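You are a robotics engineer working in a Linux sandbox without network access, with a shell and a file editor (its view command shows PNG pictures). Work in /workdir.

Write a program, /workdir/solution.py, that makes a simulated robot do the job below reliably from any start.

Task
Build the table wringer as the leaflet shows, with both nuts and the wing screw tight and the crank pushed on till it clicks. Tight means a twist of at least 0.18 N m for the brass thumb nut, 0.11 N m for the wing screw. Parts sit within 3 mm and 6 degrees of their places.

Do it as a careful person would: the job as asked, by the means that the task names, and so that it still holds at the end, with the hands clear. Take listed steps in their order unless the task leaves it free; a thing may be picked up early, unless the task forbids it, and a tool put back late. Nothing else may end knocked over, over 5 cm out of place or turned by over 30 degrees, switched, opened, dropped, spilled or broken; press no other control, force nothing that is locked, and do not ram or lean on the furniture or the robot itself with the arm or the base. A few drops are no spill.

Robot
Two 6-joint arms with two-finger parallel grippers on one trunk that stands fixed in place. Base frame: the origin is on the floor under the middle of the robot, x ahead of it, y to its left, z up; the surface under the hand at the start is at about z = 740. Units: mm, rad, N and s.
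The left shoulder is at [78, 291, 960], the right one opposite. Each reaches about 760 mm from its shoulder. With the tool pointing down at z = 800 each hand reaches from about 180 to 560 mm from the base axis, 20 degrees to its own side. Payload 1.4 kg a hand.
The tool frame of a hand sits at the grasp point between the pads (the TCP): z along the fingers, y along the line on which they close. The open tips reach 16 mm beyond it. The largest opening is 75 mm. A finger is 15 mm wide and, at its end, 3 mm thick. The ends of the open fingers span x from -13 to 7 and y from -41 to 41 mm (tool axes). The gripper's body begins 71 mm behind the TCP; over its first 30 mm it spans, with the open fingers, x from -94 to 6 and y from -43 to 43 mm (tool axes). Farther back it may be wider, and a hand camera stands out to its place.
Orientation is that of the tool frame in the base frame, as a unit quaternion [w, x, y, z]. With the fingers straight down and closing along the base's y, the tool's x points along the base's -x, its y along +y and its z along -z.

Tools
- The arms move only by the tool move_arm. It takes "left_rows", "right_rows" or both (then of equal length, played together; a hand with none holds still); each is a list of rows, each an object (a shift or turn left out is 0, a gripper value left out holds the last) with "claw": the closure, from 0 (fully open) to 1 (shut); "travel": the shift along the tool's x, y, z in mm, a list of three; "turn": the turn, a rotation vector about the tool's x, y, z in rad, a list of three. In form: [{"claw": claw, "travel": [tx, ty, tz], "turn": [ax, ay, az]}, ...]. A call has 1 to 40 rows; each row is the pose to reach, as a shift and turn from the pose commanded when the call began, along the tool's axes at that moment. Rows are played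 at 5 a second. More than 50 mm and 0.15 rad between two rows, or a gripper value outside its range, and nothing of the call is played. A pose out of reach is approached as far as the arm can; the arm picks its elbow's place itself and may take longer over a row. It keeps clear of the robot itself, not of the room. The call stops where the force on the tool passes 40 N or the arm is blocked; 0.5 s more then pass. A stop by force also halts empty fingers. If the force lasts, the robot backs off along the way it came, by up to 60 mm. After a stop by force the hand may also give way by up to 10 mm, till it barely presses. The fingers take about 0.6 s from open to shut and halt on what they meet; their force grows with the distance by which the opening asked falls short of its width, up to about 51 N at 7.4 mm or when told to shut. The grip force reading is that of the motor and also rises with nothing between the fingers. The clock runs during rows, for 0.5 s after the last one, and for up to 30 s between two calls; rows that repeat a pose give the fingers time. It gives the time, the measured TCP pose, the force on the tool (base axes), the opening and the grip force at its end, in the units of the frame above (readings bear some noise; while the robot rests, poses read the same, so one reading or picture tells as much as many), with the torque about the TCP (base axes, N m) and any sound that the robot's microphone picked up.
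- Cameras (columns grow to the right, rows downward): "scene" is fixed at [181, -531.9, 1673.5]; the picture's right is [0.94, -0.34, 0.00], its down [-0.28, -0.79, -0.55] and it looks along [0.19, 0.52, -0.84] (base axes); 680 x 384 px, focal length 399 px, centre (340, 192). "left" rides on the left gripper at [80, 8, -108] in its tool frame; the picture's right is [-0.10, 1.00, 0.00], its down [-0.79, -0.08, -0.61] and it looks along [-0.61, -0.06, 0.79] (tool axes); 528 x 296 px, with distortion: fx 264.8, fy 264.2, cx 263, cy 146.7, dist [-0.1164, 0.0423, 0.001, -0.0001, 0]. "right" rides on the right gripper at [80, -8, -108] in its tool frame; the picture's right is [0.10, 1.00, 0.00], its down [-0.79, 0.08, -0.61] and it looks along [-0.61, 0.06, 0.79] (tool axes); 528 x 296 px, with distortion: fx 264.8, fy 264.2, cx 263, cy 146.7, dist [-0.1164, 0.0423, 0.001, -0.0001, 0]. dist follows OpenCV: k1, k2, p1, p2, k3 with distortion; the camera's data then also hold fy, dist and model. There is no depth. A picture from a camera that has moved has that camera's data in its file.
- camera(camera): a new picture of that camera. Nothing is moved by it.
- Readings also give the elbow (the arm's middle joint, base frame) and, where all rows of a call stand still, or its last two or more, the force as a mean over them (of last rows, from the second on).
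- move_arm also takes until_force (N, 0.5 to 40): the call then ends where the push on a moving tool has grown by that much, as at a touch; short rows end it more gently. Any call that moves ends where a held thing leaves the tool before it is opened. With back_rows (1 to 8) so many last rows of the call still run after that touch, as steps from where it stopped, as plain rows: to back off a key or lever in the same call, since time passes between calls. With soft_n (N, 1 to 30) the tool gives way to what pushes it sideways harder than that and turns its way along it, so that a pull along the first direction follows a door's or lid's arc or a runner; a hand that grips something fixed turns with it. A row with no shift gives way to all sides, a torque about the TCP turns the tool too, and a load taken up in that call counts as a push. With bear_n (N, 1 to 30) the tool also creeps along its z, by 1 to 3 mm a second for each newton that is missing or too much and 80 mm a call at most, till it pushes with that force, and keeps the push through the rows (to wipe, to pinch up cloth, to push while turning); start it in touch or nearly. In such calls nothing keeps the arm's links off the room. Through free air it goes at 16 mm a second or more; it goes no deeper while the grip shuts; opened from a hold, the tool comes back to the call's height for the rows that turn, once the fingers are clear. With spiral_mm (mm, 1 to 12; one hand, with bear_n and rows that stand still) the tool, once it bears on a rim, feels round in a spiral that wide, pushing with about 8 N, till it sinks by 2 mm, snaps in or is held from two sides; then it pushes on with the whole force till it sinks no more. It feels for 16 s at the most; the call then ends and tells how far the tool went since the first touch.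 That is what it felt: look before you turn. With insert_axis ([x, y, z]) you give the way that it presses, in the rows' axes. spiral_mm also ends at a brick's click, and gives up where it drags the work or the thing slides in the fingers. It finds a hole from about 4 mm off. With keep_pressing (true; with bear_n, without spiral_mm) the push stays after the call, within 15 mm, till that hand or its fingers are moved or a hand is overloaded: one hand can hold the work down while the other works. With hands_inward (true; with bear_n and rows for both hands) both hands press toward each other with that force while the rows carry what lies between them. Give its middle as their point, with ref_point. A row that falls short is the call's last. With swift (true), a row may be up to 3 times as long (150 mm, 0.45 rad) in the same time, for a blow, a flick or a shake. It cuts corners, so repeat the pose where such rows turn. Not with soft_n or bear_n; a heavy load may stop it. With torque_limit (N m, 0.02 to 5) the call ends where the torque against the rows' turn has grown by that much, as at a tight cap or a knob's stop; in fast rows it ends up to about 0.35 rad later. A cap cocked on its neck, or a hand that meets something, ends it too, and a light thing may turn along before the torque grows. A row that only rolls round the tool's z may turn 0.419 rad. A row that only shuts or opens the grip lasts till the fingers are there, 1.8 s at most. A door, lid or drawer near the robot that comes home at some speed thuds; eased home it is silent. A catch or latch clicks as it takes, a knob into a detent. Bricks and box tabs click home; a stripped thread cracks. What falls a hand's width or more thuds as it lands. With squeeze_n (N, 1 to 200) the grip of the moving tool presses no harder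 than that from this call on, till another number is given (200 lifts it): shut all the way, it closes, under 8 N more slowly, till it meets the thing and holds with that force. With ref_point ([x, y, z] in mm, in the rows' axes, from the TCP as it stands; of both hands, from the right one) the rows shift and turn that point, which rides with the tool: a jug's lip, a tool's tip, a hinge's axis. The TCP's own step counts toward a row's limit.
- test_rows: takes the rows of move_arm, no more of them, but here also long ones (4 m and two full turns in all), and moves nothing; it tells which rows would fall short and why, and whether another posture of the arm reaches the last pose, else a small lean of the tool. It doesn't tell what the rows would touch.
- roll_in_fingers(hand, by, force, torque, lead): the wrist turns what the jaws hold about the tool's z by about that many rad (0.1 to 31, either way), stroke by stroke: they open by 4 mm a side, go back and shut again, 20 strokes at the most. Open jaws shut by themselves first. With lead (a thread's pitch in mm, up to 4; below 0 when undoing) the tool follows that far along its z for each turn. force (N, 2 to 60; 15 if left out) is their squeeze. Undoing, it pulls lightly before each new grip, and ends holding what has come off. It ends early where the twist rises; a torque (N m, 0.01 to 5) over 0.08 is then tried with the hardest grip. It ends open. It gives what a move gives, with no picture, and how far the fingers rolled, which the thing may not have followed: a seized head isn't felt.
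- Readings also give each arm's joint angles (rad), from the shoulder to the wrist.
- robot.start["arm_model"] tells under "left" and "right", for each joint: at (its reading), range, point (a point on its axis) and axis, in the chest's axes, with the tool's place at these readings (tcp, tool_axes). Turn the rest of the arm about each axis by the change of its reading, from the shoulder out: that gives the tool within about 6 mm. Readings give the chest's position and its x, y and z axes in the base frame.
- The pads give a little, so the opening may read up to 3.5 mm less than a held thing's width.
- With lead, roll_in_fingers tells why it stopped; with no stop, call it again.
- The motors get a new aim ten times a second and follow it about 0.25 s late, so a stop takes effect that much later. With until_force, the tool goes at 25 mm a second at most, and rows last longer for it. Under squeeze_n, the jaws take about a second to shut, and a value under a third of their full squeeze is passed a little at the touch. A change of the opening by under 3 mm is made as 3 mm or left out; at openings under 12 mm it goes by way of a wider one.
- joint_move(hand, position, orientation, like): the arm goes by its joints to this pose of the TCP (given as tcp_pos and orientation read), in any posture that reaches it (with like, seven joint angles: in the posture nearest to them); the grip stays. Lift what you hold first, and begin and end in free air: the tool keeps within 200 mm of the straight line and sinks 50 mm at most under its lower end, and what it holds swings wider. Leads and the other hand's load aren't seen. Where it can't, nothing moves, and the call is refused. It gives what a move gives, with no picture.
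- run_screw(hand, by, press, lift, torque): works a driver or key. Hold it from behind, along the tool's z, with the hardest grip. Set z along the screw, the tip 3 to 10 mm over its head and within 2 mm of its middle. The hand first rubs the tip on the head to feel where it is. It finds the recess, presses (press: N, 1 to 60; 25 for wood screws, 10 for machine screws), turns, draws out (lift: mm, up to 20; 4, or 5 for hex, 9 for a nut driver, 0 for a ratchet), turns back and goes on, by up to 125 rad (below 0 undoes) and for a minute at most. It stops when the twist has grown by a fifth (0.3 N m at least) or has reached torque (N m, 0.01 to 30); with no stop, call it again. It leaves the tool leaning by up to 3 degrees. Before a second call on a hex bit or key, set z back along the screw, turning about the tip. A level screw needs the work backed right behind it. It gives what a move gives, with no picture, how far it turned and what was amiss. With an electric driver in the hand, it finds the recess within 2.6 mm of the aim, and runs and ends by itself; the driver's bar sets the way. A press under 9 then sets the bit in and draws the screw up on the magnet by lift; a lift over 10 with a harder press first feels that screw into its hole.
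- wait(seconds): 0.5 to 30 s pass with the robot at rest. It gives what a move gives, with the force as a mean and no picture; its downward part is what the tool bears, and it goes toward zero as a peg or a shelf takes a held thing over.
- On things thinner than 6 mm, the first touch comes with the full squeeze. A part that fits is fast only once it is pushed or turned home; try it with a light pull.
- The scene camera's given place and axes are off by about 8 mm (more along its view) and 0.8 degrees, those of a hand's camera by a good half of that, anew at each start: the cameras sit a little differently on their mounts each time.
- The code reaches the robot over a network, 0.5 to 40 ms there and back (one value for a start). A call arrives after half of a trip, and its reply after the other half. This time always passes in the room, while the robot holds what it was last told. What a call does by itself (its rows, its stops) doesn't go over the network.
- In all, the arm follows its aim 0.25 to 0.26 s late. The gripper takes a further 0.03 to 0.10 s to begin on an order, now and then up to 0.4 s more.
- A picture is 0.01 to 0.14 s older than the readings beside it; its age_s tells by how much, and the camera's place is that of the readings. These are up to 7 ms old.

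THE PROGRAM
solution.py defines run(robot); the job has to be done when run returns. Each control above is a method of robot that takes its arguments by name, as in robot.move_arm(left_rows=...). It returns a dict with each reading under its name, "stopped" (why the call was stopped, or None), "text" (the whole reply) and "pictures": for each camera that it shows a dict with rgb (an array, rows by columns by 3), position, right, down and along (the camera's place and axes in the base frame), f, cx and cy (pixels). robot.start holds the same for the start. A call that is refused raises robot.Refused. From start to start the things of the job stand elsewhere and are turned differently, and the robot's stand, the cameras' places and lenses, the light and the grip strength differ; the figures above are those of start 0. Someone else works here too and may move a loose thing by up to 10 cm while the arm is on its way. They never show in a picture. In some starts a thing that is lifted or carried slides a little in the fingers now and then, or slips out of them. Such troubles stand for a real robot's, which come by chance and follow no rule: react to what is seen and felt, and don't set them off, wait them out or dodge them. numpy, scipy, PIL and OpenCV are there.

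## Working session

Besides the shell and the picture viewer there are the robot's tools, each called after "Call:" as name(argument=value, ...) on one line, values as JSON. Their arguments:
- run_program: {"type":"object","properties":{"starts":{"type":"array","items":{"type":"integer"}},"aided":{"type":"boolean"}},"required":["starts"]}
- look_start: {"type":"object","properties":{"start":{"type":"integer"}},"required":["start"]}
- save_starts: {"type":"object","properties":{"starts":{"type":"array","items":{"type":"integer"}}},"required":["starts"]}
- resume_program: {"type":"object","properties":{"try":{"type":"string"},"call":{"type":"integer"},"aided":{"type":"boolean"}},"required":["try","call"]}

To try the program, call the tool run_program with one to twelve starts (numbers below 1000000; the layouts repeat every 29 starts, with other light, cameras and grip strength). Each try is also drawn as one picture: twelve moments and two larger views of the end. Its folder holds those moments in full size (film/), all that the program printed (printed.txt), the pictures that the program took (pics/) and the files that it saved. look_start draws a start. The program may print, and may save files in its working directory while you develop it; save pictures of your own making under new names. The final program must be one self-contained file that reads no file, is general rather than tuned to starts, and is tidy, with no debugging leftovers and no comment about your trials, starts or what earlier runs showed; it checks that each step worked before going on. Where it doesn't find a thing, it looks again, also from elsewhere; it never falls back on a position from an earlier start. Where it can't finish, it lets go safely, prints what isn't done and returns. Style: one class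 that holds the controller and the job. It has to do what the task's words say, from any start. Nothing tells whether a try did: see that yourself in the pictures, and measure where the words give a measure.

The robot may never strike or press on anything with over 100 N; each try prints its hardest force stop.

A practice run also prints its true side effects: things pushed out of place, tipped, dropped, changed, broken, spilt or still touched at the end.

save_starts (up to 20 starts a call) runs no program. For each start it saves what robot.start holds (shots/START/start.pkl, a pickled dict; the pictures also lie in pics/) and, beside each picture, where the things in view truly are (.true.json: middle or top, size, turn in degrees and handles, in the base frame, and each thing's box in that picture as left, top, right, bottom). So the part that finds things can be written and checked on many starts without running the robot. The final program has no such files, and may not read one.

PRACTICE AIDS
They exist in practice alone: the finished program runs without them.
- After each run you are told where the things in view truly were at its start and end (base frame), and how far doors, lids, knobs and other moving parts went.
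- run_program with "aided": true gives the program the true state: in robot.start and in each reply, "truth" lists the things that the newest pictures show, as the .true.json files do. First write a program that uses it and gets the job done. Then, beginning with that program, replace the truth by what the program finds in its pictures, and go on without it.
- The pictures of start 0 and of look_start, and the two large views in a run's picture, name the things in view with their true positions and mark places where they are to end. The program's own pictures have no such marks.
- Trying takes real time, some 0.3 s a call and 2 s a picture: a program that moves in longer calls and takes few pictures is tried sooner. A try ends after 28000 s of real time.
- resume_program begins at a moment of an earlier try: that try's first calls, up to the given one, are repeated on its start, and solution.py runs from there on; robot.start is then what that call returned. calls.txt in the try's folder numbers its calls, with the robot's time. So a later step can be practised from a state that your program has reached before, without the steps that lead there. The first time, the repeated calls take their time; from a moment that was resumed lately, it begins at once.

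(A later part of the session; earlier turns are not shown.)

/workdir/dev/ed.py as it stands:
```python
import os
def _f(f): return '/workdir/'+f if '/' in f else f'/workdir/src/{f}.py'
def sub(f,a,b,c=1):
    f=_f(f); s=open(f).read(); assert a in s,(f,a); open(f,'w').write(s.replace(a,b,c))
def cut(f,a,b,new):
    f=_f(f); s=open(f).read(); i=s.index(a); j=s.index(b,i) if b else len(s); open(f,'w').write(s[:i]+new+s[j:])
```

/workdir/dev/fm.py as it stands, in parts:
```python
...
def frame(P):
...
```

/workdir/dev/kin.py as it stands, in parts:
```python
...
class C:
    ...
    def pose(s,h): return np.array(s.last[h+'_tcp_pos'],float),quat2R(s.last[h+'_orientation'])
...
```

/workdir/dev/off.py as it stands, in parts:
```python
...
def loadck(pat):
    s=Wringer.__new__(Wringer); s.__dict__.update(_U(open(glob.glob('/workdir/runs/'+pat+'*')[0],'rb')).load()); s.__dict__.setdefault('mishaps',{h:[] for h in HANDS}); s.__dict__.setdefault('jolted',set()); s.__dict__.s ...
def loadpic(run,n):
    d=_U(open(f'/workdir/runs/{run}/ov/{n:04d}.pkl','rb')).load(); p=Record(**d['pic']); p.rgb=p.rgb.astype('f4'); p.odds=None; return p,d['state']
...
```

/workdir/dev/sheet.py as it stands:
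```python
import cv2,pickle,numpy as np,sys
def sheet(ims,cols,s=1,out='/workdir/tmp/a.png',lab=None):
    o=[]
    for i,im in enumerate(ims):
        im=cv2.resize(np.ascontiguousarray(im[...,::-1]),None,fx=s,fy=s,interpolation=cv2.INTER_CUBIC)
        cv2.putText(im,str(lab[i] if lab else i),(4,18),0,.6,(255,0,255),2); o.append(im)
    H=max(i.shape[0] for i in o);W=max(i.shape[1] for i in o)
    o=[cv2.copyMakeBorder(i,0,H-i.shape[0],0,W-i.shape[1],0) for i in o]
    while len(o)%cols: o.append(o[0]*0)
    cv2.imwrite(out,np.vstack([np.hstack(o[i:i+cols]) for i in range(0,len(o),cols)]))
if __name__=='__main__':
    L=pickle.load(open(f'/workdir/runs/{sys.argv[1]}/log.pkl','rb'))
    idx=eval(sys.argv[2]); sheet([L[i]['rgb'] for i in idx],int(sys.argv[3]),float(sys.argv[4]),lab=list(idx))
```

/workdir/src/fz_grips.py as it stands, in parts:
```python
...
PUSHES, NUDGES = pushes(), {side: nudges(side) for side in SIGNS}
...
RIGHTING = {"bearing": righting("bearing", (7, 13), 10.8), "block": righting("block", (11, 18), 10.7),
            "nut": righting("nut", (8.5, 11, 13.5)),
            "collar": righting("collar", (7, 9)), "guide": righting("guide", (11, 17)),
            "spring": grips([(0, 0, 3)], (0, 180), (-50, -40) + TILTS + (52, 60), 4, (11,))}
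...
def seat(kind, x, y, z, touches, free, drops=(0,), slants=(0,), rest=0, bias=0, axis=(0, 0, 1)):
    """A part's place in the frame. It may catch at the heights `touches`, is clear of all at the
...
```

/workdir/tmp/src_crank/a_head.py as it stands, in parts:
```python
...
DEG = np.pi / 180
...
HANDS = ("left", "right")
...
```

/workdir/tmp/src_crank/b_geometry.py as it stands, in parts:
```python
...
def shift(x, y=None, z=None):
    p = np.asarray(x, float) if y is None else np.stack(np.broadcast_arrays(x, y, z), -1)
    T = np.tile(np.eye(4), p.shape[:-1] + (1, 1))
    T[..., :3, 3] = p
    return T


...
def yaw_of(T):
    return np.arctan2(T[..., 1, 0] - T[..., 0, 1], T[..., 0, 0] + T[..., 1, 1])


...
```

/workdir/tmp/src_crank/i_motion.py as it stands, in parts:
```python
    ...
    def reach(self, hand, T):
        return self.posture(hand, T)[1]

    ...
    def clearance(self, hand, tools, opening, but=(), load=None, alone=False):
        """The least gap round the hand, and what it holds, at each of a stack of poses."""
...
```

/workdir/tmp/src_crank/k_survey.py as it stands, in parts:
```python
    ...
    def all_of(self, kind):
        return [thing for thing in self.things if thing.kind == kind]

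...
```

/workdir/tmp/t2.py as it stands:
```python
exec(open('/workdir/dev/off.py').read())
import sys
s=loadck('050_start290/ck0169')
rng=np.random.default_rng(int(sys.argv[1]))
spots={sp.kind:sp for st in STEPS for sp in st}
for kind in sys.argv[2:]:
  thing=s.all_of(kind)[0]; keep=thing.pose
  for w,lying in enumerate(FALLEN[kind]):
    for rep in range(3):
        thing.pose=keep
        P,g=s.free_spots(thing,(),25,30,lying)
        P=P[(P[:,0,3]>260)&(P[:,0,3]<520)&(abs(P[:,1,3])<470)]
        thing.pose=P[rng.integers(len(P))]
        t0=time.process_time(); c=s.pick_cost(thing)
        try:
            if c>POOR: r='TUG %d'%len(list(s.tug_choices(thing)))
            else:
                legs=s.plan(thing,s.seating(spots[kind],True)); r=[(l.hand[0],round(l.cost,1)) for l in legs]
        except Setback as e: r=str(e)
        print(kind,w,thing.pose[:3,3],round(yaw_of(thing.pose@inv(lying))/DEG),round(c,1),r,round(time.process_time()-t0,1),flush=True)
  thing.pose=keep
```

```bash
cd /workdir; grep -n "0\.15" src/h_find.py; grep -n "def nudges" -A60 src/fz_grips.py; grep -n "def crank_angle" -A110 src/n_job.py; cat /tmp/t1.py
```

```text
131:                if not any(self.same(kind, pose, old, 6, 0.15) for old in judged):
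135:                    rated.append((merit - odd * (0.05 if kind == "spring" else 0.15), pose, kind))
42:def nudges(side):
43-    """Tool poses in the hanging crank's axes that put the shut fingertips on one side of its handle."""
44-    yaw, tilt, lean = grid(range(0, 360, 20), (-10, 0, 15, 30, 45), (-25, 0, 25))
45-    poses = (HANDLE @ spin("x", 90 * DEG) @ shift(0, 0, -4) @ spin("z", yaw * DEG) @ spin("y", -tilt * DEG)
46-             @ spin("x", lean * DEG) @ DOWN @ shift(0, 0, -16))
47-    balls = hand_balls("left", 0)
48-    x, y, z = np.moveaxis(apply(inv(HANDLE) @ poses, balls[:, :3]), -1, 0)
49-    across = np.sqrt(np.maximum((12 + balls[:, 3]) ** 2 - y ** 2, 0))
50-    out = np.where(across > 0, across - side * z, 0)
51-    touch = np.arange(len(out)), out.argmax(1)
52-    square, poses = (abs(x[touch]) < 16) & (abs(y[touch]) < 5), shift(0, 0, side * out[touch]) @ poses
53-    costs = (tilt / 60) ** 2 + abs(lean) / 60 + abs(y[touch]) / 8
54-    return clear_of_crank(Record(poses=poses[square], costs=costs[square]), 0, (0, 0, 5 * side))
55-
56-
57-# The middle of the crank's handle, and how far from straight down the crank may hang.
58-HANDLE, PLUMB = shift(47, 60, 0), 3.5 * DEG
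59-PUSHES, NUDGES = pushes(), {side: nudges(side) for side in SIGNS}
60-TILTS = (-30, -20, -10, 0, 10, 20, 30, 38, 45)
61-ROLLER_GRIPS = grips([(x, 0, 0) for x in (-55, -40, -20, 0, 20, 40, 55)], (0, 180), TILTS[1:], 44, (4, 9, 12))
62-GRIPS = {
63-    "pan": grips([(x, 48.6, 13) for x in (-43, -20, 0, 20, 43)], (0, 180), TILTS[1:], 2.7),
64-    "bearing": grips([(0, 0, 15)], (90,), TILTS, 25.2, best=0),
65-    "wooden roller": ROLLER_GRIPS,
66-    "top roller": ROLLER_GRIPS,
67-    "block": grips([(0, 0, 21)], (90,), TILTS, 24.8),
68-    "spring": grips([(0, 0, 19)], (0,), TILTS, 12, (6,)),
69-    "beam": grips([(x, 0, 12) for x in (-20, 0, 20)], (0,), TILTS, 54, (7,)),
70-    "collar": grips([(0, 0, 10.5)], (0,), TILTS[1:], 19, (9.5,)),
71-    "nut": grips([(0, 0, 13)], (0,), TILTS[1:], 26.7, (7,)),
72-    "screw": grips([(0, 0, 51.5)], (90,), (-90, -70, -50, -42, 0, 42, 50, 70, 90), 49, (12,), best=0),
73-    "board": grips([(x, 0, 10.5) for x in (-30, -15, 0, 15, 30)], (0,), TILTS[1:], 50, (9.5,)),
74-    "guide": grips([(0, 0, 15)], (0,), TILTS, 20.2, (7,)),
75-    "crank": two_sided(clear_of_crank(grips([(15.4, y, 0) for y in range(21, 42, 4)], (90, -90),
76-                                            (-45, -38) + TILTS + (50,), 7.5, (9, 12)), 16)),
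77-}
78-
79-
80-def righting(kind, heights, edge=0):
81-    """More grips, by which a small part that has toppled is turned up a quarter turn at a time."""
82-    tilts = np.outer(SIGNS, (38, 41, 90, 128, 131)).ravel()
83-    sets = [grips([(0, 0, z) for z in heights], (90,), tilts, 0, (12,))]
84-    if edge:
85-        sets.append(grips([(s * edge, 0, heights[1]) for s in SIGNS], (0,), tilts, 0, (12,)))
86-    return joined(GRIPS[kind], *sets)
87-
88-
89-RIGHTING = {"bearing": righting("bearing", (7, 13), 10.8), "block": righting("block", (11, 18), 10.7),
90-            "nut": righting("nut", (8.5, 11, 13.5)),
91-            "collar": righting("collar", (7, 9)), "guide": righting("guide", (11, 17)),
92-            "spring": grips([(0, 0, 3)], (0, 180), (-50, -40) + TILTS + (52, 60), 4, (11,))}
93-# A spring on its side is pinched by the faces of its leaf, and put in with the hand lying flat.
94-RIGHTING["spring"].poses = shift(0, 0, 18.6) @ spin("x", 90 * DEG) @ RIGHTING["spring"].poses
95-
96-
97-def toppled(thing):
98-    return thing.kind in RIGHTING and thing.pose[2, 2] < 0.7
99-
100-
101-def grips_for(thing):
102-    return (RIGHTING if toppled(thing) else GRIPS)[thing.kind]
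351:    def crank_angle(self, crank):
352-        """Measures how far the crank is turned from hanging straight down."""
353-        x, turn = grid((-3, 0, 3), np.arange(-33, 34, 3) * DEG)
354-        spread, angles, weights = np.diag([2, 2, 2, 0.003, 0.0005, 0.0005]), [], []
355-        for _ in range(6):
356-            if len(angles) < 2:
357-                pic = self.look_at(apply(crank.pose, crank.model.points))
358-                self.anchor(pic)
359-                home = inv(self.eye(pic)) @ self.frame.pose @ crank.seat.pose
360-                fit = seek(pic, crank.model, home, shift(x, 0, 0) @ spin("x", turn), spread,
361-                           self.occluders(pic, crank))
362-                if fit.share > 0.7 and fit.count > 50:
363-                    angles.append(untwist(inv(home) @ fit.T)[3])
364-                    weights.append(1 / np.linalg.inv(fit.info + np.linalg.inv(spread))[3, 3])
365-        if not angles:
366-            raise Setback("the crank can't be made out")
367-        angle = np.average(angles, weights=weights)
368-        crank.pose = self.frame.pose @ crank.seat.pose @ spin("x", angle)
369-        return angle
370-
371-    def nudging(self, crank, side, mm):
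372-        """The best way to push the crank's handle sideways, from a distance, as a leg."""
373-        choice, axis, costs = NUDGES[side], np.array([0.0, side, 0]), []
374-        tools = self.frame.pose @ crank.seat.pose @ choice.poses
375-        ways = shift(np.outer((0, mm, mm), self.frame.pose[:3, :3] @ axis) + np.diag((0, 0, 30)))[:, None] @ tools
376-        for hand in HANDS:
377-            margin = self.reach(hand, ways).min(0)
378-            gap = np.min([self.clearance(hand, way, 0, [crank], alone=True) for way in ways], 0)
379-            costs.append(np.where((margin > 0.04) & (gap > 5), choice.costs + self.shunned(hand, tools)
380-                                  + 2 * np.maximum(1 - margin / 0.25, 0) ** 2
381-                                  + 4 * np.maximum(1 - gap / 16, 0) ** 2, np.inf))
382-        if np.isinf(costs).all():
383-            raise Setback("no hand can turn the crank straight")
384-        h, k = np.unravel_index(np.argmin(costs), np.shape(costs))
385-        return Record(hand=HANDS[h], spot=Record(pose=crank.seat.pose @ HANDLE, axis=axis), aside=np.zeros(3),
386-                      turn=np.eye(4), thing=Record(held=inv(choice.poses[k]) @ HANDLE, model=crank.model))
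387-
388-    def straighten(self, crank):
389-        """Nudges the crank round till it hangs straight down, as the leaflet shows."""
390-        angle = self.crank_angle(crank)
391-        for _ in range(3):
392-            if abs(angle) > PLUMB:
393-                self.say(f"The crank hangs {abs(angle) / DEG:.0f} degrees askew.")
394-                out = HANDLE[1, 3] * np.sin(abs(angle)) + 12
395-                leg = self.nudging(crank, int(np.sign(angle)), out)
396-                hover = shift(0, 0, 30) @ self.seat_tool(leg, out)
397-                self.travel(leg.hand, hover, 0)
398-                self.settle(leg.hand)
399-                self.anchor(self.look(leg.hand))
400-                self.approach(leg.hand, self.seat_tool(leg, out), 2, 1)
401-                self.creep(leg, leg.spot.axis, 0.5, 4, -np.inf)
402-                self.move(leg.hand, [self.seat_tool(leg, out), hover], 6)
403-                angle = self.crank_angle(crank)
404-        if abs(angle) > PLUMB:
405-            raise Setback("the crank does not hang straight")
406-        self.say(f"The crank hangs {abs(angle) / DEG:.1f} degrees from straight down.")
407-
408-    def height(self, thing):
409-        """How far a part in the frame is known to be from its seat."""
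410-        return apply(inv(self.frame.pose), thing.pose[:3, 3]) @ thing.seat.axis - (
411-            thing.seat.pose[:3, 3] @ thing.seat.axis)
412-
413-    def install(self, spot):
414-        """Brings one part to its seat, and sees to it that it sits there."""
415-        if not any(t.seat for t in self.things) and apart(self.station[None], self.frame.pose[None]) > 40:
416-            self.place_frame()
417-        thing = next((thing for thing in self.things if thing.seat is spot), None)
418-        if thing is None or not (thing.sits or np.isinf(self.pick_cost(thing))):
419-            thing = thing or min((t for t in self.all_of(spot.kind) if not t.seat),
420-                                 key=lambda t: (not (t.begun and self.handy(t)), self.pick_cost(t)))
421-            thing.begun = True
422-            leg, self.clicked = self.bring(thing, self.seating(spot, wary=True)), False
423-            self.insert(thing, leg, spot)
424-            thing.sits = spot.kind == "crank" or self.inspect(thing, leg.hand)
425-            if spot.kind == "block" and not (thing.sits or thing.lost) and self.height(thing) < 26:
426-                self.make_room(thing)
427-            if not thing.sits:
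428-                raise Setback(f"the {thing.kind} does not sit in its place")
429-            if not spot.rest and spot.kind != "crank":
430-                thing.pose = shift(0, 0, -self.height(thing)) @ thing.pose
431-        if spot.kind in THREADS:
432-            self.tighten(thing, spot)
433-        elif spot.kind == "crank" and not self.clicked:
434-            self.click_home(thing, spot)
435-
436-    def review(self, spot):
437-        """Looks whether a loose part still sits in its place, and puts it in anew if it does not."""
438-        for thing in self.things:
439-            if thing.seat is spot and thing.sits:
440-                thing.sits = self.inspect(thing, "left")
441-        self.recover()
442-        self.install(spot)
443-
444-    # -- the job --------------------------------------------------------------------------------
445-
446-    def say(self, text):
447-        print(f"{self.reply['time']:5.0f} s  {text}", flush=True)
448-
449-    def search(self):
450-        """Looks for the things that have fallen or were moved, beginning where they were last."""
451-        lost = np.array([thing.pose[:2, 3] for thing in self.things if thing.lost])
452-        if self.missing():
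453-            away = norm(CELLS[:, None, :2] - lost).min(1) if len(lost) else abs(CELLS[:, 1]) / 8
454-            odds = np.exp(-(away / 110) ** 2) + 0.03 * np.exp(-(away / 350) ** 2) + 0.004
455-            self.comb(odds * (apply_planes(self.table, CELLS) < 0), [], 20)
456-
457-    def uncover(self):
458-        """Moves away a long thing that was set down near a missing one; tells whether there was any."""
459-        pairs = [(norm((t.pose - other.pose)[:2, 3]) - t.model.radius, t, other)
460-                 for t, other in product(self.things, repeat=2)
461-                 if other.lost and t.laid and t.model.radius > 60 and not (t.seat or t.lost)]
exec(open('/workdir/dev/off.py').read())
s=loadck('053_start302/ck0044'); s.things=[t for t in s.things if t.kind=='nut']; s.table=None
for t in s.things: t.lost=True
for name,truth in (('790_left','down'),('793_left','down'),('795_left','down'),('814_left','down'),('655_right','up'),('667_right','up'),('671_left','up'),('651_left','up')):
    f='runs/054_start321/pics/'+name; raw=json.load(open(f+'.json')); raw['rgb']=cv2.imread(f+'.png')[...,::-1].copy()
    p=picture(raw); p.hand=h=name.split('_')[1]; p.q=inverse(h,p.given@inv(s.given[h]))[0]
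    s.errors[h]=ARM_USUAL.copy(); p.hidden=cv2.dilate((p.rgb.max(2)<75).astype('u1')*(np.arange(296)[:,None]>112).astype('u1'),np.ones((5,5)))>0
    free=s.free_pixels(p); out=[]
    for lying in s.rests('nut'):
        ms=[s.judge('nut',pose,[(p,free)]) for pose in s.guesses(p,free,'nut',lying,[])]
        m,q=max(ms,key=lambda a:a[0],default=(0,np.eye(4))); out.append(f'zz{lying[2,2]:.0f}: {m:.2f} {q[:2,3].round()}')
    print(name,truth,out,flush=True)
s=loadck('053_start302/ck0702'); t=s.all_of('nut')[0]; s.frame.pose=flat(413,-18,225*DEG)
for x,y,yaw,k in ((381,-271,0,1),(500,330,60,1),(600,100,0,1),(381,-271,40,0)):
    t.pose=flat(x,y,yaw*DEG)@FALLEN['nut'][k]; t0=time.time()
    try:
        legs=s.plan(t,s.seating(STEPS[8][0],wary=True)); print(x,y,k,round(s.pick_cost(t),1),[(l.hand,float(l.start.pose[2,2].round(1)),float(l.end.pose[2,2].round(1)),round(float(l.cost),1)) for l in legs],round(time.time()-t0,1))
    except Exception as e: print(x,y,k,s.pick_cost(t),repr(e))
```

```bash
cd /workdir; grep -n "def find" -A95 src/h_find.py; cat mkfinal.sh; ls /tmp/*.py -t | head
```

```text
123:    def find(self, wanted, pics, thorough):
124-        """Looks for things ({kind: number}) in pictures; gives (kind, pose) of those it finds."""
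125-        views = [(pic, self.free_pixels(pic)) for pic in pics]
126-        rated = []
127-        for kind in wanted:
128-            tried, judged = [], []
129-            for pose in [pose for view, lying in product(views, self.rests(kind))
130-                         for pose in self.guesses(*view, kind, lying, [] if thorough else tried)]:
131-                if not any(self.same(kind, pose, old, 6, 0.15) for old in judged):
132-                    judged.append(pose)
133-                    merit, pose = self.judge(kind, pose, views)
134-                    odd = kind in RIGHTING and pose[2, 2] < 0.7
135-                    rated.append((merit - odd * (0.05 if kind == "spring" else 0.15), pose, kind))
136-        found = []
137-        for merit, pose, kind in sorted(rated, key=lambda r: -r[0]):
138-            if (merit > (0.85 if SHAPES[kind].radius < 60 else 0.7) and self.has_place(kind, pose, found)
139-                    and sum(k == kind for k, _ in found) < wanted[kind]):
140-                found.append((kind, pose))
141-        return found
142-
143-    @staticmethod
144-    def same(kind, A, B, mm, rad):
145-        folds = folds_of(kind, A)
146-        turn = wrap(yaw_of(A @ inv(B)), 2 * np.pi / folds) if folds else 0
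147-        return norm(A[:3, 3] - B[:3, 3]) < mm and abs(turn) + norm((A - B)[2, :3]) < rad
148-
149-    def fit_askew(self, pic, thing):
150-        """Fits a long thing that may have come to lean on another; tells whether that worked."""
151-        back, others = inv(self.eye(pic)), self.occluders(pic, thing)
152-        x, y, turn = grid(np.arange(-48, 49, 16), np.arange(-48, 49, 16), (0, -0.25, 0.25))
153-        starts = shift(x, y, 6) @ about(apply(thing.pose, thing.model.middle), spin("z", turn)) @ thing.pose
154-        fits = [fit_edges(pic, thing.model, back @ start, np.diag([100] * 3 + [0.02] * 3), others,
155-                          reaches=(10, 6, 4, 2.5)) for start in starts]
156-        best = max(fits, key=lambda fit: (fit.share - 0.6) * fit.count)
157-        pose, lying = inv(back) @ best.T, LYING.get(thing.kind, np.eye(4))
158-        low = apply(pose, thing.model.corners)[:, 2].min() - TABLE
159-        if best.share > 0.8 and best.count > 50 and -8 < low < 45:
160-            for guess in (flat(*pose[:2, 3], yaw_of(pose)) @ lying, pose):
161-                thing.pose = guess
162-                self.doubt(thing, 4, 0.04)
163-                if self.measure(pic, thing, least=best.share - 0.1).good:
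164-                    return True
165-        return False
166-
167-    def locate(self, pic, thing, least=0.55, insist=False):
168-        """Measures a thing; where its place in the picture is unsure, its colours lead the way."""
169-        expected, H = self.expect(pic, thing)
170-        middle = apply(expected, thing.model.middle)
171-        if middle[2] < 30 or not in_view(pic, apply(expected, thing.model.points[::5])).any():
172-            return Record(good=False, count=0, share=0)
173-        sigma = np.sqrt(np.trace(H[:3] @ self.cov @ H[:3].T)) * pic.focal[0] / norm(middle)
174-        start = None
175-        if sigma > 3:
176-            free, start = self.free_pixels(pic, thing), expected
177-            for window in (int(min(2.5 * sigma, 70)), 6):
178-                start = match_colours(pic, free, thing.model, start, window).T
179-        fit = self.measure(pic, thing, start, least)
180-        if not fit.good and fit.count and insist:
181-            x, y, turn = grid(*[np.arange(-9, 9.1, 1.5)] * 2, np.arange(-6, 6.1, 2) / thing.model.radius)
182-            motions = inv(thing.pose) @ shift(x, y, 0) @ about(thing.pose[:3, 3], spin("z", turn))
183-            spread = np.diag([1] * 3 + [1e-4] * 3) + thing.model.slack
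184-            start = seek(pic, thing.model, expected, motions @ thing.pose, spread,
185-                         self.occluders(pic, thing)).T
186-            self.loosen(thing, 3, 2 / thing.model.radius)
187-            fit = self.measure(pic, thing, start, least - 0.13)
188-        return fit
189-
#!/bin/bash
cd /workdir; cat src/[a-z]*.py > solution.py; python3 -m py_compile solution.py && wc -l solution.py
/tmp/t2.py
/tmp/t1.py
/tmp/e.py
/tmp/e4.py
/tmp/e3.py
/tmp/e2.py
/tmp/e1.py
```

```bash
cd /workdir; export OMP_NUM_THREADS=1; cat > /tmp/e5.py <<'E'
from ed import *
sub('h_find','''                    odd = kind in RIGHTING and pose[2, 2] < 0.7
                    rated.append((merit - odd * (0.05 if kind == "spring" else 0.15), pose, kind))
''','''                    if kind == "nut" and pose[2, 2] < -0.7:
                        merit += 0.1  # an upturned nut is easily taken for an upright one, but not the reverse
                    elif kind in RIGHTING and pose[2, 2] < 0.7:
                        merit -= 0.05 if kind == "spring" else 0.15
                    rated.append((merit, pose, kind))
''')
E
PYTHONPATH=dev python3 /tmp/e5.py; cat > /tmp/t3.py <<'E'
exec(open('/workdir/dev/off.py').read())
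import glob
for run in ('052_start303','052_start306'):
    n=sorted(glob.glob(f'/workdir/runs/{run}/**/ov*.p*k*',recursive=True))[-1]
    import pickle
    print(n)
E
cat /tmp/t2.py; timeout 20 python3 /tmp/t3.py
```

```text
exec(open('/workdir/dev/off.py').read())
import re
old=solid([rod((0, 0), "z", 5.2, 17, 13.35, "brass"), hole((0, 0), 17, 4.15)], 1.5); new=SHAPES['nut']; R=[]
for run in ('052_start300','052_start301','052_start303','052_start304','052_start305'):
    s=loadck(run+'/ck00')
    ns=sorted({int(m) for m in re.findall(r'(?:load|meas|gauge|GAUGE) (\d+) nut',open(f'runs/{run}/log.txt').read())}|{int(f[-8:-4]) for f in sorted(glob.glob(f'runs/{run}/ov/*.pkl')) if 600<int(f[-8:-4])<900})
    for n in ns:
        try: p,st=loadpic(run,n)
        except Exception: continue
        s.things=st['things']; s.errors=st['errors']; s.cov=st['cov']; s.mount=st['mount']
        for t in s.all_of('nut'):
            T=inv(st['mount'][p.hand])@t.held if t.hand==p.hand else inv(s.eye(p))@t.pose
            if not 0<T[2,3]<260 or not in_view(p,apply(T,old.corners)).mean()>.5: continue
            fs=[fit_edges(p,M,T,np.diag([2,2,2,.0005,.0005,.0005]),s.occluders(p,t),reaches=(4,2.5)) for M in (old,new)]
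            if fs[0].share>.6: R.append([1 if t.hand else 2 if t.seat else 0,fs[0].share,fs[1].share,norm(untwist(inv(fs[0].T)@fs[1].T)[:3])])
R=np.array(R)
for k in range(3):
    A=R[R[:,0]==k]; print('table hand seat'.split()[k],len(A),A[:,1:].mean(0),'worst drop',(A[:,1]-A[:,2]).max().round(2),'worst shift',A[:,3].max().round(2))
Traceback (most recent call last):
  File "/tmp/t3.py", line 4, in <module>
    n=sorted(glob.glob(f'/workdir/runs/{run}/**/ov*.p*k*',recursive=True))[-1]
      ~~~~~~~~~~~~~~~~~~~~~~~~~~~~~~~~~~~~~~~~~~~~~~~~~~~~~~~~~~~~~~~~~~~~^^^^
IndexError: list index out of range
```

```bash
cd /workdir; export OMP_NUM_THREADS=1; cat > /tmp/t3.py <<'E'
exec(open('/workdir/dev/off.py').read())
for run in ('052_start303','052_start304','052_start306','052_start311'):
    s=loadck(run+'/ck00')
    n=int(sorted(glob.glob(f'runs/{run}/ov/*.pkl'))[-1][-8:-4])
    p,st=loadpic(run,n)
    s.things=st['things']; s.errors=st['errors']; s.cov=st['cov']; s.mount=st['mount']
    crank=s.all_of('crank')[0]; side=-1; mm=19
    choice, axis = NUDGES[side], np.array([0.0, side, 0])
    tools = s.frame.pose @ crank.seat.pose @ choice.poses
    ways = shift(np.outer((0, mm, mm), s.frame.pose[:3, :3] @ axis) + np.diag((0, 0, 30)))[:, None] @ tools
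    print(run,s.frame.pose[:2,3].round(),round(yaw_of(s.frame.pose)/DEG),len(tools),tools[0,:3,3].round())
    for hand in HANDS:
        M=s.reach(hand, ways); margin=M.min(0)
        G=np.array([s.clearance(hand, way, 0, [crank], alone=True) for way in ways]); gap=G.min(0)
        k=np.argsort(-np.minimum(margin*100,gap))[:3]
        print(' ',hand,(margin>.04).sum(),(gap>5).sum(),M[:,k].T.round(2).tolist(),G[:,k].T.round(1).tolist())
E
timeout 30 python3 /tmp/t3.py
```

```text
052_start303 [615. 158.] 76 93 [671. 318. 772.]
  left 0 21 [[-0.41, -0.53, -0.54], [-0.49, -0.61, -0.63], [-0.52, -0.64, -0.65]] [[20.1, 17.0, 32.0], [18.2, 18.2, 48.2], [18.8, 12.1, 25.9]]
  right 0 13 [[-1.83, -1.91, -1.92], [-1.9, -1.99, -1.99], [-1.95, -2.03, -2.04]] [[10.7, -5.0, 9.9], [16.4, 10.1, 25.1], [13.1, -2.7, 12.2]]
052_start304 [470.  61.] -90 93 [ 453. -107.  772.]
  left 27 46 [[0.13, 0.19, 0.18], [0.11, 0.19, 0.16], [0.28, 0.35, 0.33]] [[19.4, 18.2, 15.0], [18.2, 16.0, 26.0], [20.1, 6.9, 10.5]]
  right 56 53 [[0.84, 0.82, 0.82], [0.71, 0.82, 0.79], [0.84, 0.83, 0.83]] [[20.1, 20.1, 21.1], [19.5, 19.5, 23.0], [19.4, 19.4, 39.4]]
052_start306 [453. 164.] 137 93 [341. 291. 772.]
  left 57 0 [[0.32, 0.4, 0.42], [0.39, 0.47, 0.49], [0.04, -0.0, -0.0]] [[-2.8, -2.4, 2.9], [-3.9, -2.9, 0.7], [-4.2, -3.2, -0.7]]
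  right 0 0 [[-0.73, -0.84, -0.86], [-0.81, -0.92, -0.94], [-0.83, -0.95, -0.96]] [[-6.2, -5.4, -9.0], [-13.6, -15.3, -11.3], [-8.8, -8.0, -1.9]]
052_start311 [420.  46.] -92 93 [ 398. -122.  772.]
  left 29 12 [[0.47, 0.52, 0.51], [0.03, 0.07, 0.06], [0.01, 0.08, 0.05]] [[4.2, 3.7, 3.7], [16.4, 16.4, 21.4], [3.6, 13.3, 20.6]]
  right 53 26 [[0.55, 0.47, 0.49], [0.72, 0.63, 0.65], [0.45, 0.38, 0.4]] [[17.5, 17.5, 29.6], [17.5, 17.5, 28.0], [16.8, 17.5, 29.6]]
```

```bash
cd /workdir; export OMP_NUM_THREADS=1; ls runs/052_start303/ov | tail -3; ls runs/052_start303/ov | wc -l; grep -n "def loadpic" -A14 dev/off.py; grep -ln "nudging" /tmp/*.py dev/*.py; grep -n "def clearance" -A32 src/*.py
```

```text
1190.pkl
1194.jpg
1194.pkl
382
35:def loadpic(run,n):
36-    d=_U(open(f'/workdir/runs/{run}/ov/{n:04d}.pkl','rb')).load(); p=Record(**d['pic']); p.rgb=p.rgb.astype('f4'); p.odds=None; return p,d['state']
37-def allpics(run): return [loadpic(run,int(f[-8:-4]))[0] for f in sorted(glob.glob(f'/workdir/runs/{run}/ov/*.pkl'))]
src/i_motion.py:145:    def clearance(self, hand, tools, opening, but=(), load=None, alone=False):
src/i_motion.py-146-        """The least gap round the hand, and what it holds, at each of a stack of poses."""
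src/i_motion.py-147-        centres, radii = self.balls(hand, tools, opening)
src/i_motion.py-148-        if load:
src/i_motion.py-149-            points = apply(PIVOTS @ load.held if load.askew else load.held, skin(load.kind)).reshape(-1, 3)
src/i_motion.py-150-            centres = np.concatenate([centres, apply(tools, points)], 1)
src/i_motion.py-151-            radii = np.r_[radii, np.zeros(len(points))]
src/i_motion.py-152-        x, y, z = np.moveaxis(centres, -1, 0)
src/i_motion.py-153-        body = np.min([np.maximum(np.maximum(x - 173, z - 872), abs(y) - 500), np.hypot(x - 30, y) - 70,
src/i_motion.py-154-                       np.maximum(np.hypot(x - 60, abs(y) - 300) - 75, z - 1040)], 0)
src/i_motion.py-155-        camera = apply(inv(links(hand, inverse(hand, tools)[0])[0]) @ tools, (87, 0, -117))
src/i_motion.py-156-        floor = (z - np.minimum(radii, 13)).min(1) - TABLE
src/i_motion.py-157-        gaps = self.gaps(centres, but)
src/i_motion.py-158-        gap = np.min([(gaps - radii * (gaps < FAR - 1)).min(1), 3 * (body - radii).min(1),
src/i_motion.py-159-                      2 * (norm(camera[:, :2]) - 65), floor + 5 * np.clip(floor - 1, 0, 1)], 0)
src/i_motion.py-160-        if alone:
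src/i_motion.py-161-            return gap
src/i_motion.py-162-        others, sizes = self.balls(OTHER[hand], self.tool(OTHER[hand]), OPEN)
src/i_motion.py-163-        others = others[sizes > 20][None, :, None] - centres[:, None, radii > 20]
src/i_motion.py-164-        return np.minimum(gap, (norm(others) - 115).min((1, 2)))
src/i_motion.py-165-
src/i_motion.py-166-    def route(self, hand, goal, wanted):
src/i_motion.py-167-        """Rows on a clear way to a pose, or None. Two trees of paths grow till they meet.
src/i_motion.py-168-
src/i_motion.py-169-        Away from both ends the gap has to grow to the one wanted, the faster the wider that is."""
src/i_motion.py-170-        load = self.load[hand]
src/i_motion.py-171-        opening = self.width(hand) if load else self.opening[hand]
src/i_motion.py-172-        ends = np.array([self.truly(hand, self.order[hand]), goal])
src/i_motion.py-173-        room = self.clearance(hand, ends, opening, load=load)
src/i_motion.py-174-        q = inverse(hand, np.array([self.order[hand], self.aim(hand, goal)]))[0]
src/i_motion.py-175-        start, end = np.clip(q, -JOINT_LIMITS, JOINT_LIMITS)
src/i_motion.py-176-
src/i_motion.py-177-        def extend(a, b):
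```

```bash
cd /workdir; export OMP_NUM_THREADS=1; sed -i "s/    crank=s.all_of/    s.frame=s.all_of('frame')[0]; crank=s.all_of/" /tmp/t3.py; timeout 30 python3 /tmp/t3.py; sed -n 20,41p src/fz_grips.py
```

```text
052_start303 [383. 190.] -136 93 [251.  84. 772.]
  left 40 0 [[0.28, 0.2, 0.25], [0.07, -0.01, 0.03], [0.06, -0.01, 0.02]] [[-10.2, -10.5, 3.9], [-15.8, -4.2, 4.3], [-19.5, -19.5, -12.5]]
  right 46 0 [[0.02, -0.09, -0.15], [0.17, 0.11, 0.09], [-0.18, -0.21, -0.24]] [[-12.5, -12.5, -12.5], [-6.6, -19.8, -19.8], [-14.1, -12.8, -13.2]]
052_start304 [344.  56.] -128 93 [229. -68. 772.]
  left 54 0 [[0.52, 0.44, 0.46], [0.04, 0.02, 0.02], [0.03, 0.01, 0.01]] [[-26.7, -27.5, -27.5], [-19.5, -50.8, -50.8], [-59.5, -72.3, -72.3]]
  right 53 0 [[0.55, 0.5, 0.48], [0.29, 0.29, 0.32], [0.54, 0.49, 0.49]] [[-14.1, -50.8, -50.8], [-18.6, -63.6, -58.1], [-39.2, -72.3, -72.3]]
052_start306 [385. 223.] -137 93 [252. 119. 772.]
  left 32 0 [[0.04, -0.03, 0.01], [0.22, 0.15, 0.19], [0.01, -0.05, -0.02]] [[-15.0, -4.9, 5.3], [-17.1, -18.0, -0.8], [-19.5, -19.5, -9.6]]
  right 43 0 [[0.0, -0.06, -0.08], [-0.15, -0.22, -0.23], [0.54, 0.5, 0.5]] [[-6.6, -15.8, -15.8], [-12.5, -12.1, -9.6], [-2.6, -36.1, -36.1]]
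052_start311 [345.  30.] -123 93 [ 241. -103.  772.]
  left 50 0 [[0.65, 0.6, 0.62], [-0.04, -0.07, -0.07], [-0.55, -0.58, -0.58]] [[-21.2, -11.3, -11.3], [-19.5, -32.7, -32.7], [-2.6, -28.5, -28.5]]
  right 42 0 [[0.21, 0.19, 0.23], [0.58, 0.52, 0.53], [0.57, 0.51, 0.51]] [[-2.6, -22.6, -22.6], [-14.1, -32.7, -32.7], [-39.2, -51.6, -51.6]]
    balls = hand_balls("left", opening)
    centres = apply(shift(*back) @ choice.poses, balls[:, :3])
    gaps = distance(SHAPES["crank"], centres.reshape(-1, 3)).reshape(len(centres), -1) - balls[:, 3]
    return Record(**{key: value[gaps.min(1) > 2] if np.ndim(value) else value
                     for key, value in vars(choice).items()})


def two_sided(choice):
    """Grips from above, and their mirror images from below."""
    mirrored = np.diag([1, 1, -1, 1]) @ choice.poses @ np.diag([1, -1, 1, 1])
    return joined(choice, Record(**{**vars(choice), "poses": mirrored}))


def pushes():
    """Tool poses in the crank's axes that put the edge of the shut fingertips on the end of its hub."""
    side, slope, roll = grid(np.arange(-120, 121, 20), np.arange(15, 76, 10), np.arange(0, 360, 30))
    turns = spin("x", side * DEG) @ spin("z", -slope * DEG) @ spin("y", -90 * DEG) @ spin("z", roll * DEG)
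    tips = (1, 0, 16) - np.clip(4 * turns[:, 0, :3], -1, 1) * (5.5, 2.8, 0)
    poses = shift(21.4, 0, 0) @ turns @ shift(-tips)
    return clear_of_crank(Record(poses=poses, costs=slope / 60), 0, (4, 0, 0))
```

```bash
cd /workdir; export OMP_NUM_THREADS=1; sed -i 's/yaw, tilt, lean = grid(range(0, 360, 20), (-10, 0, 15, 30, 45), (-25, 0, 25))/yaw, tilt, lean = grid(range(0, 360, 15), range(-40, 61, 10), range(-40, 41, 10))/; s/square, poses = (abs(x\[touch\]) < 16) & (abs(y\[touch\]) < 5)/square, poses = (abs(x[touch]) < 18) \& (abs(y[touch]) < 6)/' src/fz_grips.py; time timeout 60 python3 /tmp/t3.py
```

```text
052_start303 [383. 190.] -136 886 [242.  85. 767.]
  left 309 0 [[0.21, 0.13, 0.18], [0.34, 0.26, 0.31], [0.44, 0.36, 0.4]] [[1.6, 4.0, 6.0], [9.7, 0.9, 3.1], [-0.8, 5.6, 6.3]]
  right 393 0 [[0.51, 0.48, 0.48], [0.47, 0.41, 0.38], [0.54, 0.5, 0.5]] [[2.6, 0.7, 0.7], [-0.5, -0.5, 2.9], [2.2, -1.6, -1.6]]
052_start304 [344.  56.] -128 886 [220. -69. 767.]
  left 489 0 [[0.42, 0.34, 0.33], [0.43, 0.35, 0.34], [-0.11, -0.13, -0.12]] [[-24.4, -12.9, -12.9], [-27.1, -21.1, -10.2], [-27.2, -19.1, -22.0]]
  right 469 0 [[0.43, 0.39, 0.31], [-0.09, -0.13, -0.18], [0.02, -0.01, -0.07]] [[-22.8, -17.4, -16.2], [-27.2, -13.9, -22.0], [-27.4, -23.0, -23.0]]
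052_start306 [385. 223.] -137 886 [243. 119. 767.]
  left 264 0 [[0.26, 0.18, 0.23], [0.36, 0.28, 0.33], [0.38, 0.31, 0.35]] [[9.7, 1.4, 4.5], [-0.8, 4.7, 6.1], [10.0, -2.8, -0.5]]
  right 342 0 [[0.48, 0.44, 0.44], [0.3, 0.24, 0.21], [0.5, 0.46, 0.46]] [[2.6, 2.2, 2.2], [-0.5, -0.5, 4.8], [2.2, -0.5, -0.5]]
052_start311 [345.  30.] -123 886 [ 232. -105.  767.]
  left 460 0 [[0.61, 0.59, 0.59], [0.55, 0.47, 0.46], [0.56, 0.48, 0.47]] [[-12.8, -23.1, -23.1], [-23.6, -12.9, -12.9], [-26.4, -14.4, -10.2]]
  right 421 0 [[0.26, 0.23, 0.27], [0.13, 0.09, 0.13], [0.27, 0.24, 0.18]] [[-7.1, -5.1, -5.1], [8.1, -12.1, -12.1], [-20.7, -19.6, -19.6]]
real	0m7.788s
user	0m7.553s
sys	0m0.144s
```

```bash
cd /workdir; export OMP_NUM_THREADS=1; cp tmp/src_crank/fz_grips.py /tmp/old_fz.py; sed -i 's/yaw, tilt, lean = grid(range(0, 360, 15), range(-40, 61, 10), range(-40, 41, 10))/yaw, tilt, lean = grid(range(0, 360, 20), (-10, 0, 15, 30, 45), (-25, 0, 25))/; s/(abs(x\[touch\]) < 18) \& (abs(y\[touch\]) < 6)/(abs(x[touch]) < 16) \& (abs(y[touch]) < 5)/' src/fz_grips.py; diff /tmp/old_fz.py src/fz_grips.py; ./mkfinal.sh; cp solution.py tmp/solution_B3.py; rm -rf tmp/src_B3; cp -r src tmp/src_B3; time python3 -c "import solution; print(solution.run, len(solution.NUDGES[1].poses))"; python3 -m pyflakes solution.py 2>&1 | head; diff tmp/solution_B2.py solution.py | grep -v "^---" | head -150
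```

```text
89a90
>             "nut": righting("nut", (8.5, 11, 13.5)),
3257 solution.py
<function run at 0x7fb52a1efd80> 92
python3.13: No module named pyflakes
470c470,471
<     "nut": solid([rod((0, 0), "z", 5.2, 17, 13.35, "brass"), hole((0, 0), 17, 4.15)], 1.5),
>     "nut": solid([rod((0, 0), "z", 5.2, 17, 13.35, "brass"), rod((0, 0), "z", 0, 5.2, 8, "brass"),
>                   hole((0, 0), 17, 4.15), rod((0, 0), "z", -0.02, 0.01, 4.15, "hole")], 1.5),
505a507
>           "nut": [tipped("nut", "x", 90), tipped("nut", "x", 180)],
876,877c878,879
< def clear_of_crank(choice, opening, back=0):
<     """Those of some tool poses at which the fingers, drawn back along x, are clear of the crank."""
> def clear_of_crank(choice, opening, back=(0, 0, 0)):
>     """Those of some tool poses at which the fingers, drawn back a little, are clear of the crank."""
879c881
<     centres = apply(shift(back, 0, 0) @ choice.poses, balls[:, :3])
>     centres = apply(shift(*back) @ choice.poses, balls[:, :3])
896c898,899
<     return clear_of_crank(Record(poses=shift(21.4, 0, 0) @ turns @ shift(-tips), costs=slope / 60), 0, 4)
>     poses = shift(21.4, 0, 0) @ turns @ shift(-tips)
>     return clear_of_crank(Record(poses=poses, costs=slope / 60), 0, (4, 0, 0))
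899c902,919
< PUSHES = pushes()
> def nudges(side):
>     """Tool poses in the hanging crank's axes that put the shut fingertips on one side of its handle."""
>     yaw, tilt, lean = grid(range(0, 360, 20), (-10, 0, 15, 30, 45), (-25, 0, 25))
>     poses = (HANDLE @ spin("x", 90 * DEG) @ shift(0, 0, -4) @ spin("z", yaw * DEG) @ spin("y", -tilt * DEG)
>              @ spin("x", lean * DEG) @ DOWN @ shift(0, 0, -16))
>     balls = hand_balls("left", 0)
>     x, y, z = np.moveaxis(apply(inv(HANDLE) @ poses, balls[:, :3]), -1, 0)
>     across = np.sqrt(np.maximum((12 + balls[:, 3]) ** 2 - y ** 2, 0))
>     out = np.where(across > 0, across - side * z, 0)
>     touch = np.arange(len(out)), out.argmax(1)
>     square, poses = (abs(x[touch]) < 16) & (abs(y[touch]) < 5), shift(0, 0, side * out[touch]) @ poses
>     costs = (tilt / 60) ** 2 + abs(lean) / 60 + abs(y[touch]) / 8
>     return clear_of_crank(Record(poses=poses[square], costs=costs[square]), 0, (0, 0, 5 * side))
> 
> 
> # The middle of the crank's handle, and how far from straight down the crank may hang.
> HANDLE, PLUMB = shift(47, 60, 0), 3.5 * DEG
> PUSHES, NUDGES = pushes(), {side: nudges(side) for side in SIGNS}
929a950
>             "nut": righting("nut", (8.5, 11, 13.5)),
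1358,1359c1379,1383
<                     odd = kind in RIGHTING and pose[2, 2] < 0.7
<                     rated.append((merit - odd * (0.05 if kind == "spring" else 0.15), pose, kind))
>                     if kind == "nut" and pose[2, 2] < -0.7:
>                         merit += 0.1  # an upturned nut is easily taken for an upright one, but not the reverse
>                     elif kind in RIGHTING and pose[2, 2] < 0.7:
>                         merit -= 0.05 if kind == "spring" else 0.15
>                     rated.append((merit, pose, kind))
3017a3042,3098
>     def crank_angle(self, crank):
>         """Measures how far the crank is turned from hanging straight down."""
>         x, turn = grid((-3, 0, 3), np.arange(-33, 34, 3) * DEG)
>         spread, angles, weights = np.diag([2, 2, 2, 0.003, 0.0005, 0.0005]), [], []
>         for _ in range(6):
>             if len(angles) < 2:
>                 pic = self.look_at(apply(crank.pose, crank.model.points))
>                 self.anchor(pic)
>                 home = inv(self.eye(pic)) @ self.frame.pose @ crank.seat.pose
>                 fit = seek(pic, crank.model, home, shift(x, 0, 0) @ spin("x", turn), spread,
>                            self.occluders(pic, crank))
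>                 if fit.share > 0.7 and fit.count > 50:
>                     angles.append(untwist(inv(home) @ fit.T)[3])
>                     weights.append(1 / np.linalg.inv(fit.info + np.linalg.inv(spread))[3, 3])
>         if not angles:
>             raise Setback("the crank can't be made out")
>         angle = np.average(angles, weights=weights)
>         crank.pose = self.frame.pose @ crank.seat.pose @ spin("x", angle)
>         return angle
> 
>     def nudging(self, crank, side, mm):
>         """The best way to push the crank's handle sideways, from a distance, as a leg."""
>         choice, axis, costs = NUDGES[side], np.array([0.0, side, 0]), []
>         tools = self.frame.pose @ crank.seat.pose @ choice.poses
>         ways = shift(np.outer((0, mm, mm), self.frame.pose[:3, :3] @ axis) + np.diag((0, 0, 30)))[:, None] @ tools
>         for hand in HANDS:
>             margin = self.reach(hand, ways).min(0)
>             gap = np.min([self.clearance(hand, way, 0, [crank], alone=True) for way in ways], 0)
>             costs.append(np.where((margin > 0.04) & (gap > 5), choice.costs + self.shunned(hand, tools)
>                                   + 2 * np.maximum(1 - margin / 0.25, 0) ** 2
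>                                   + 4 * np.maximum(1 - gap / 16, 0) ** 2, np.inf))
>         if np.isinf(costs).all():
>             raise Setback("no hand can turn the crank straight")
>         h, k = np.unravel_index(np.argmin(costs), np.shape(costs))
>         return Record(hand=HANDS[h], spot=Record(pose=crank.seat.pose @ HANDLE, axis=axis), aside=np.zeros(3),
>                       turn=np.eye(4), thing=Record(held=inv(choice.poses[k]) @ HANDLE, model=crank.model))
> 
>     def straighten(self, crank):
>         """Nudges the crank round till it hangs straight down, as the leaflet shows."""
>         angle = self.crank_angle(crank)
>         for _ in range(3):
>             if abs(angle) > PLUMB:
>                 self.say(f"The crank hangs {abs(angle) / DEG:.0f} degrees askew.")
>                 out = HANDLE[1, 3] * np.sin(abs(angle)) + 12
>                 leg = self.nudging(crank, int(np.sign(angle)), out)
>                 hover = shift(0, 0, 30) @ self.seat_tool(leg, out)
>                 self.travel(leg.hand, hover, 0)
>                 self.settle(leg.hand)
>                 self.anchor(self.look(leg.hand))
>                 self.approach(leg.hand, self.seat_tool(leg, out), 2, 1)
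>                 self.creep(leg, leg.spot.axis, 0.5, 4, -np.inf)
>                 self.move(leg.hand, [self.seat_tool(leg, out), hover], 6)
>                 angle = self.crank_angle(crank)
>         if abs(angle) > PLUMB:
>             raise Setback("the crank does not hang straight")
>         self.say(f"The crank hangs {abs(angle) / DEG:.1f} degrees from straight down.")
> 
3164a3246
>             self.persist(self.straighten, *self.all_of("crank"), tries=2)
3168c3250,3251
<             self.say(f"Stopped, as {trouble}. Not done: " + ", ".join(spot.kind for spot in spots) + ".")
>             left = ", ".join(spot.kind for spot in spots) or "the last checks"
>             self.say(f"Stopped, as {trouble}. Not done: {left}.")
real	0m0.852s
user	0m0.669s
sys	0m0.167s
```

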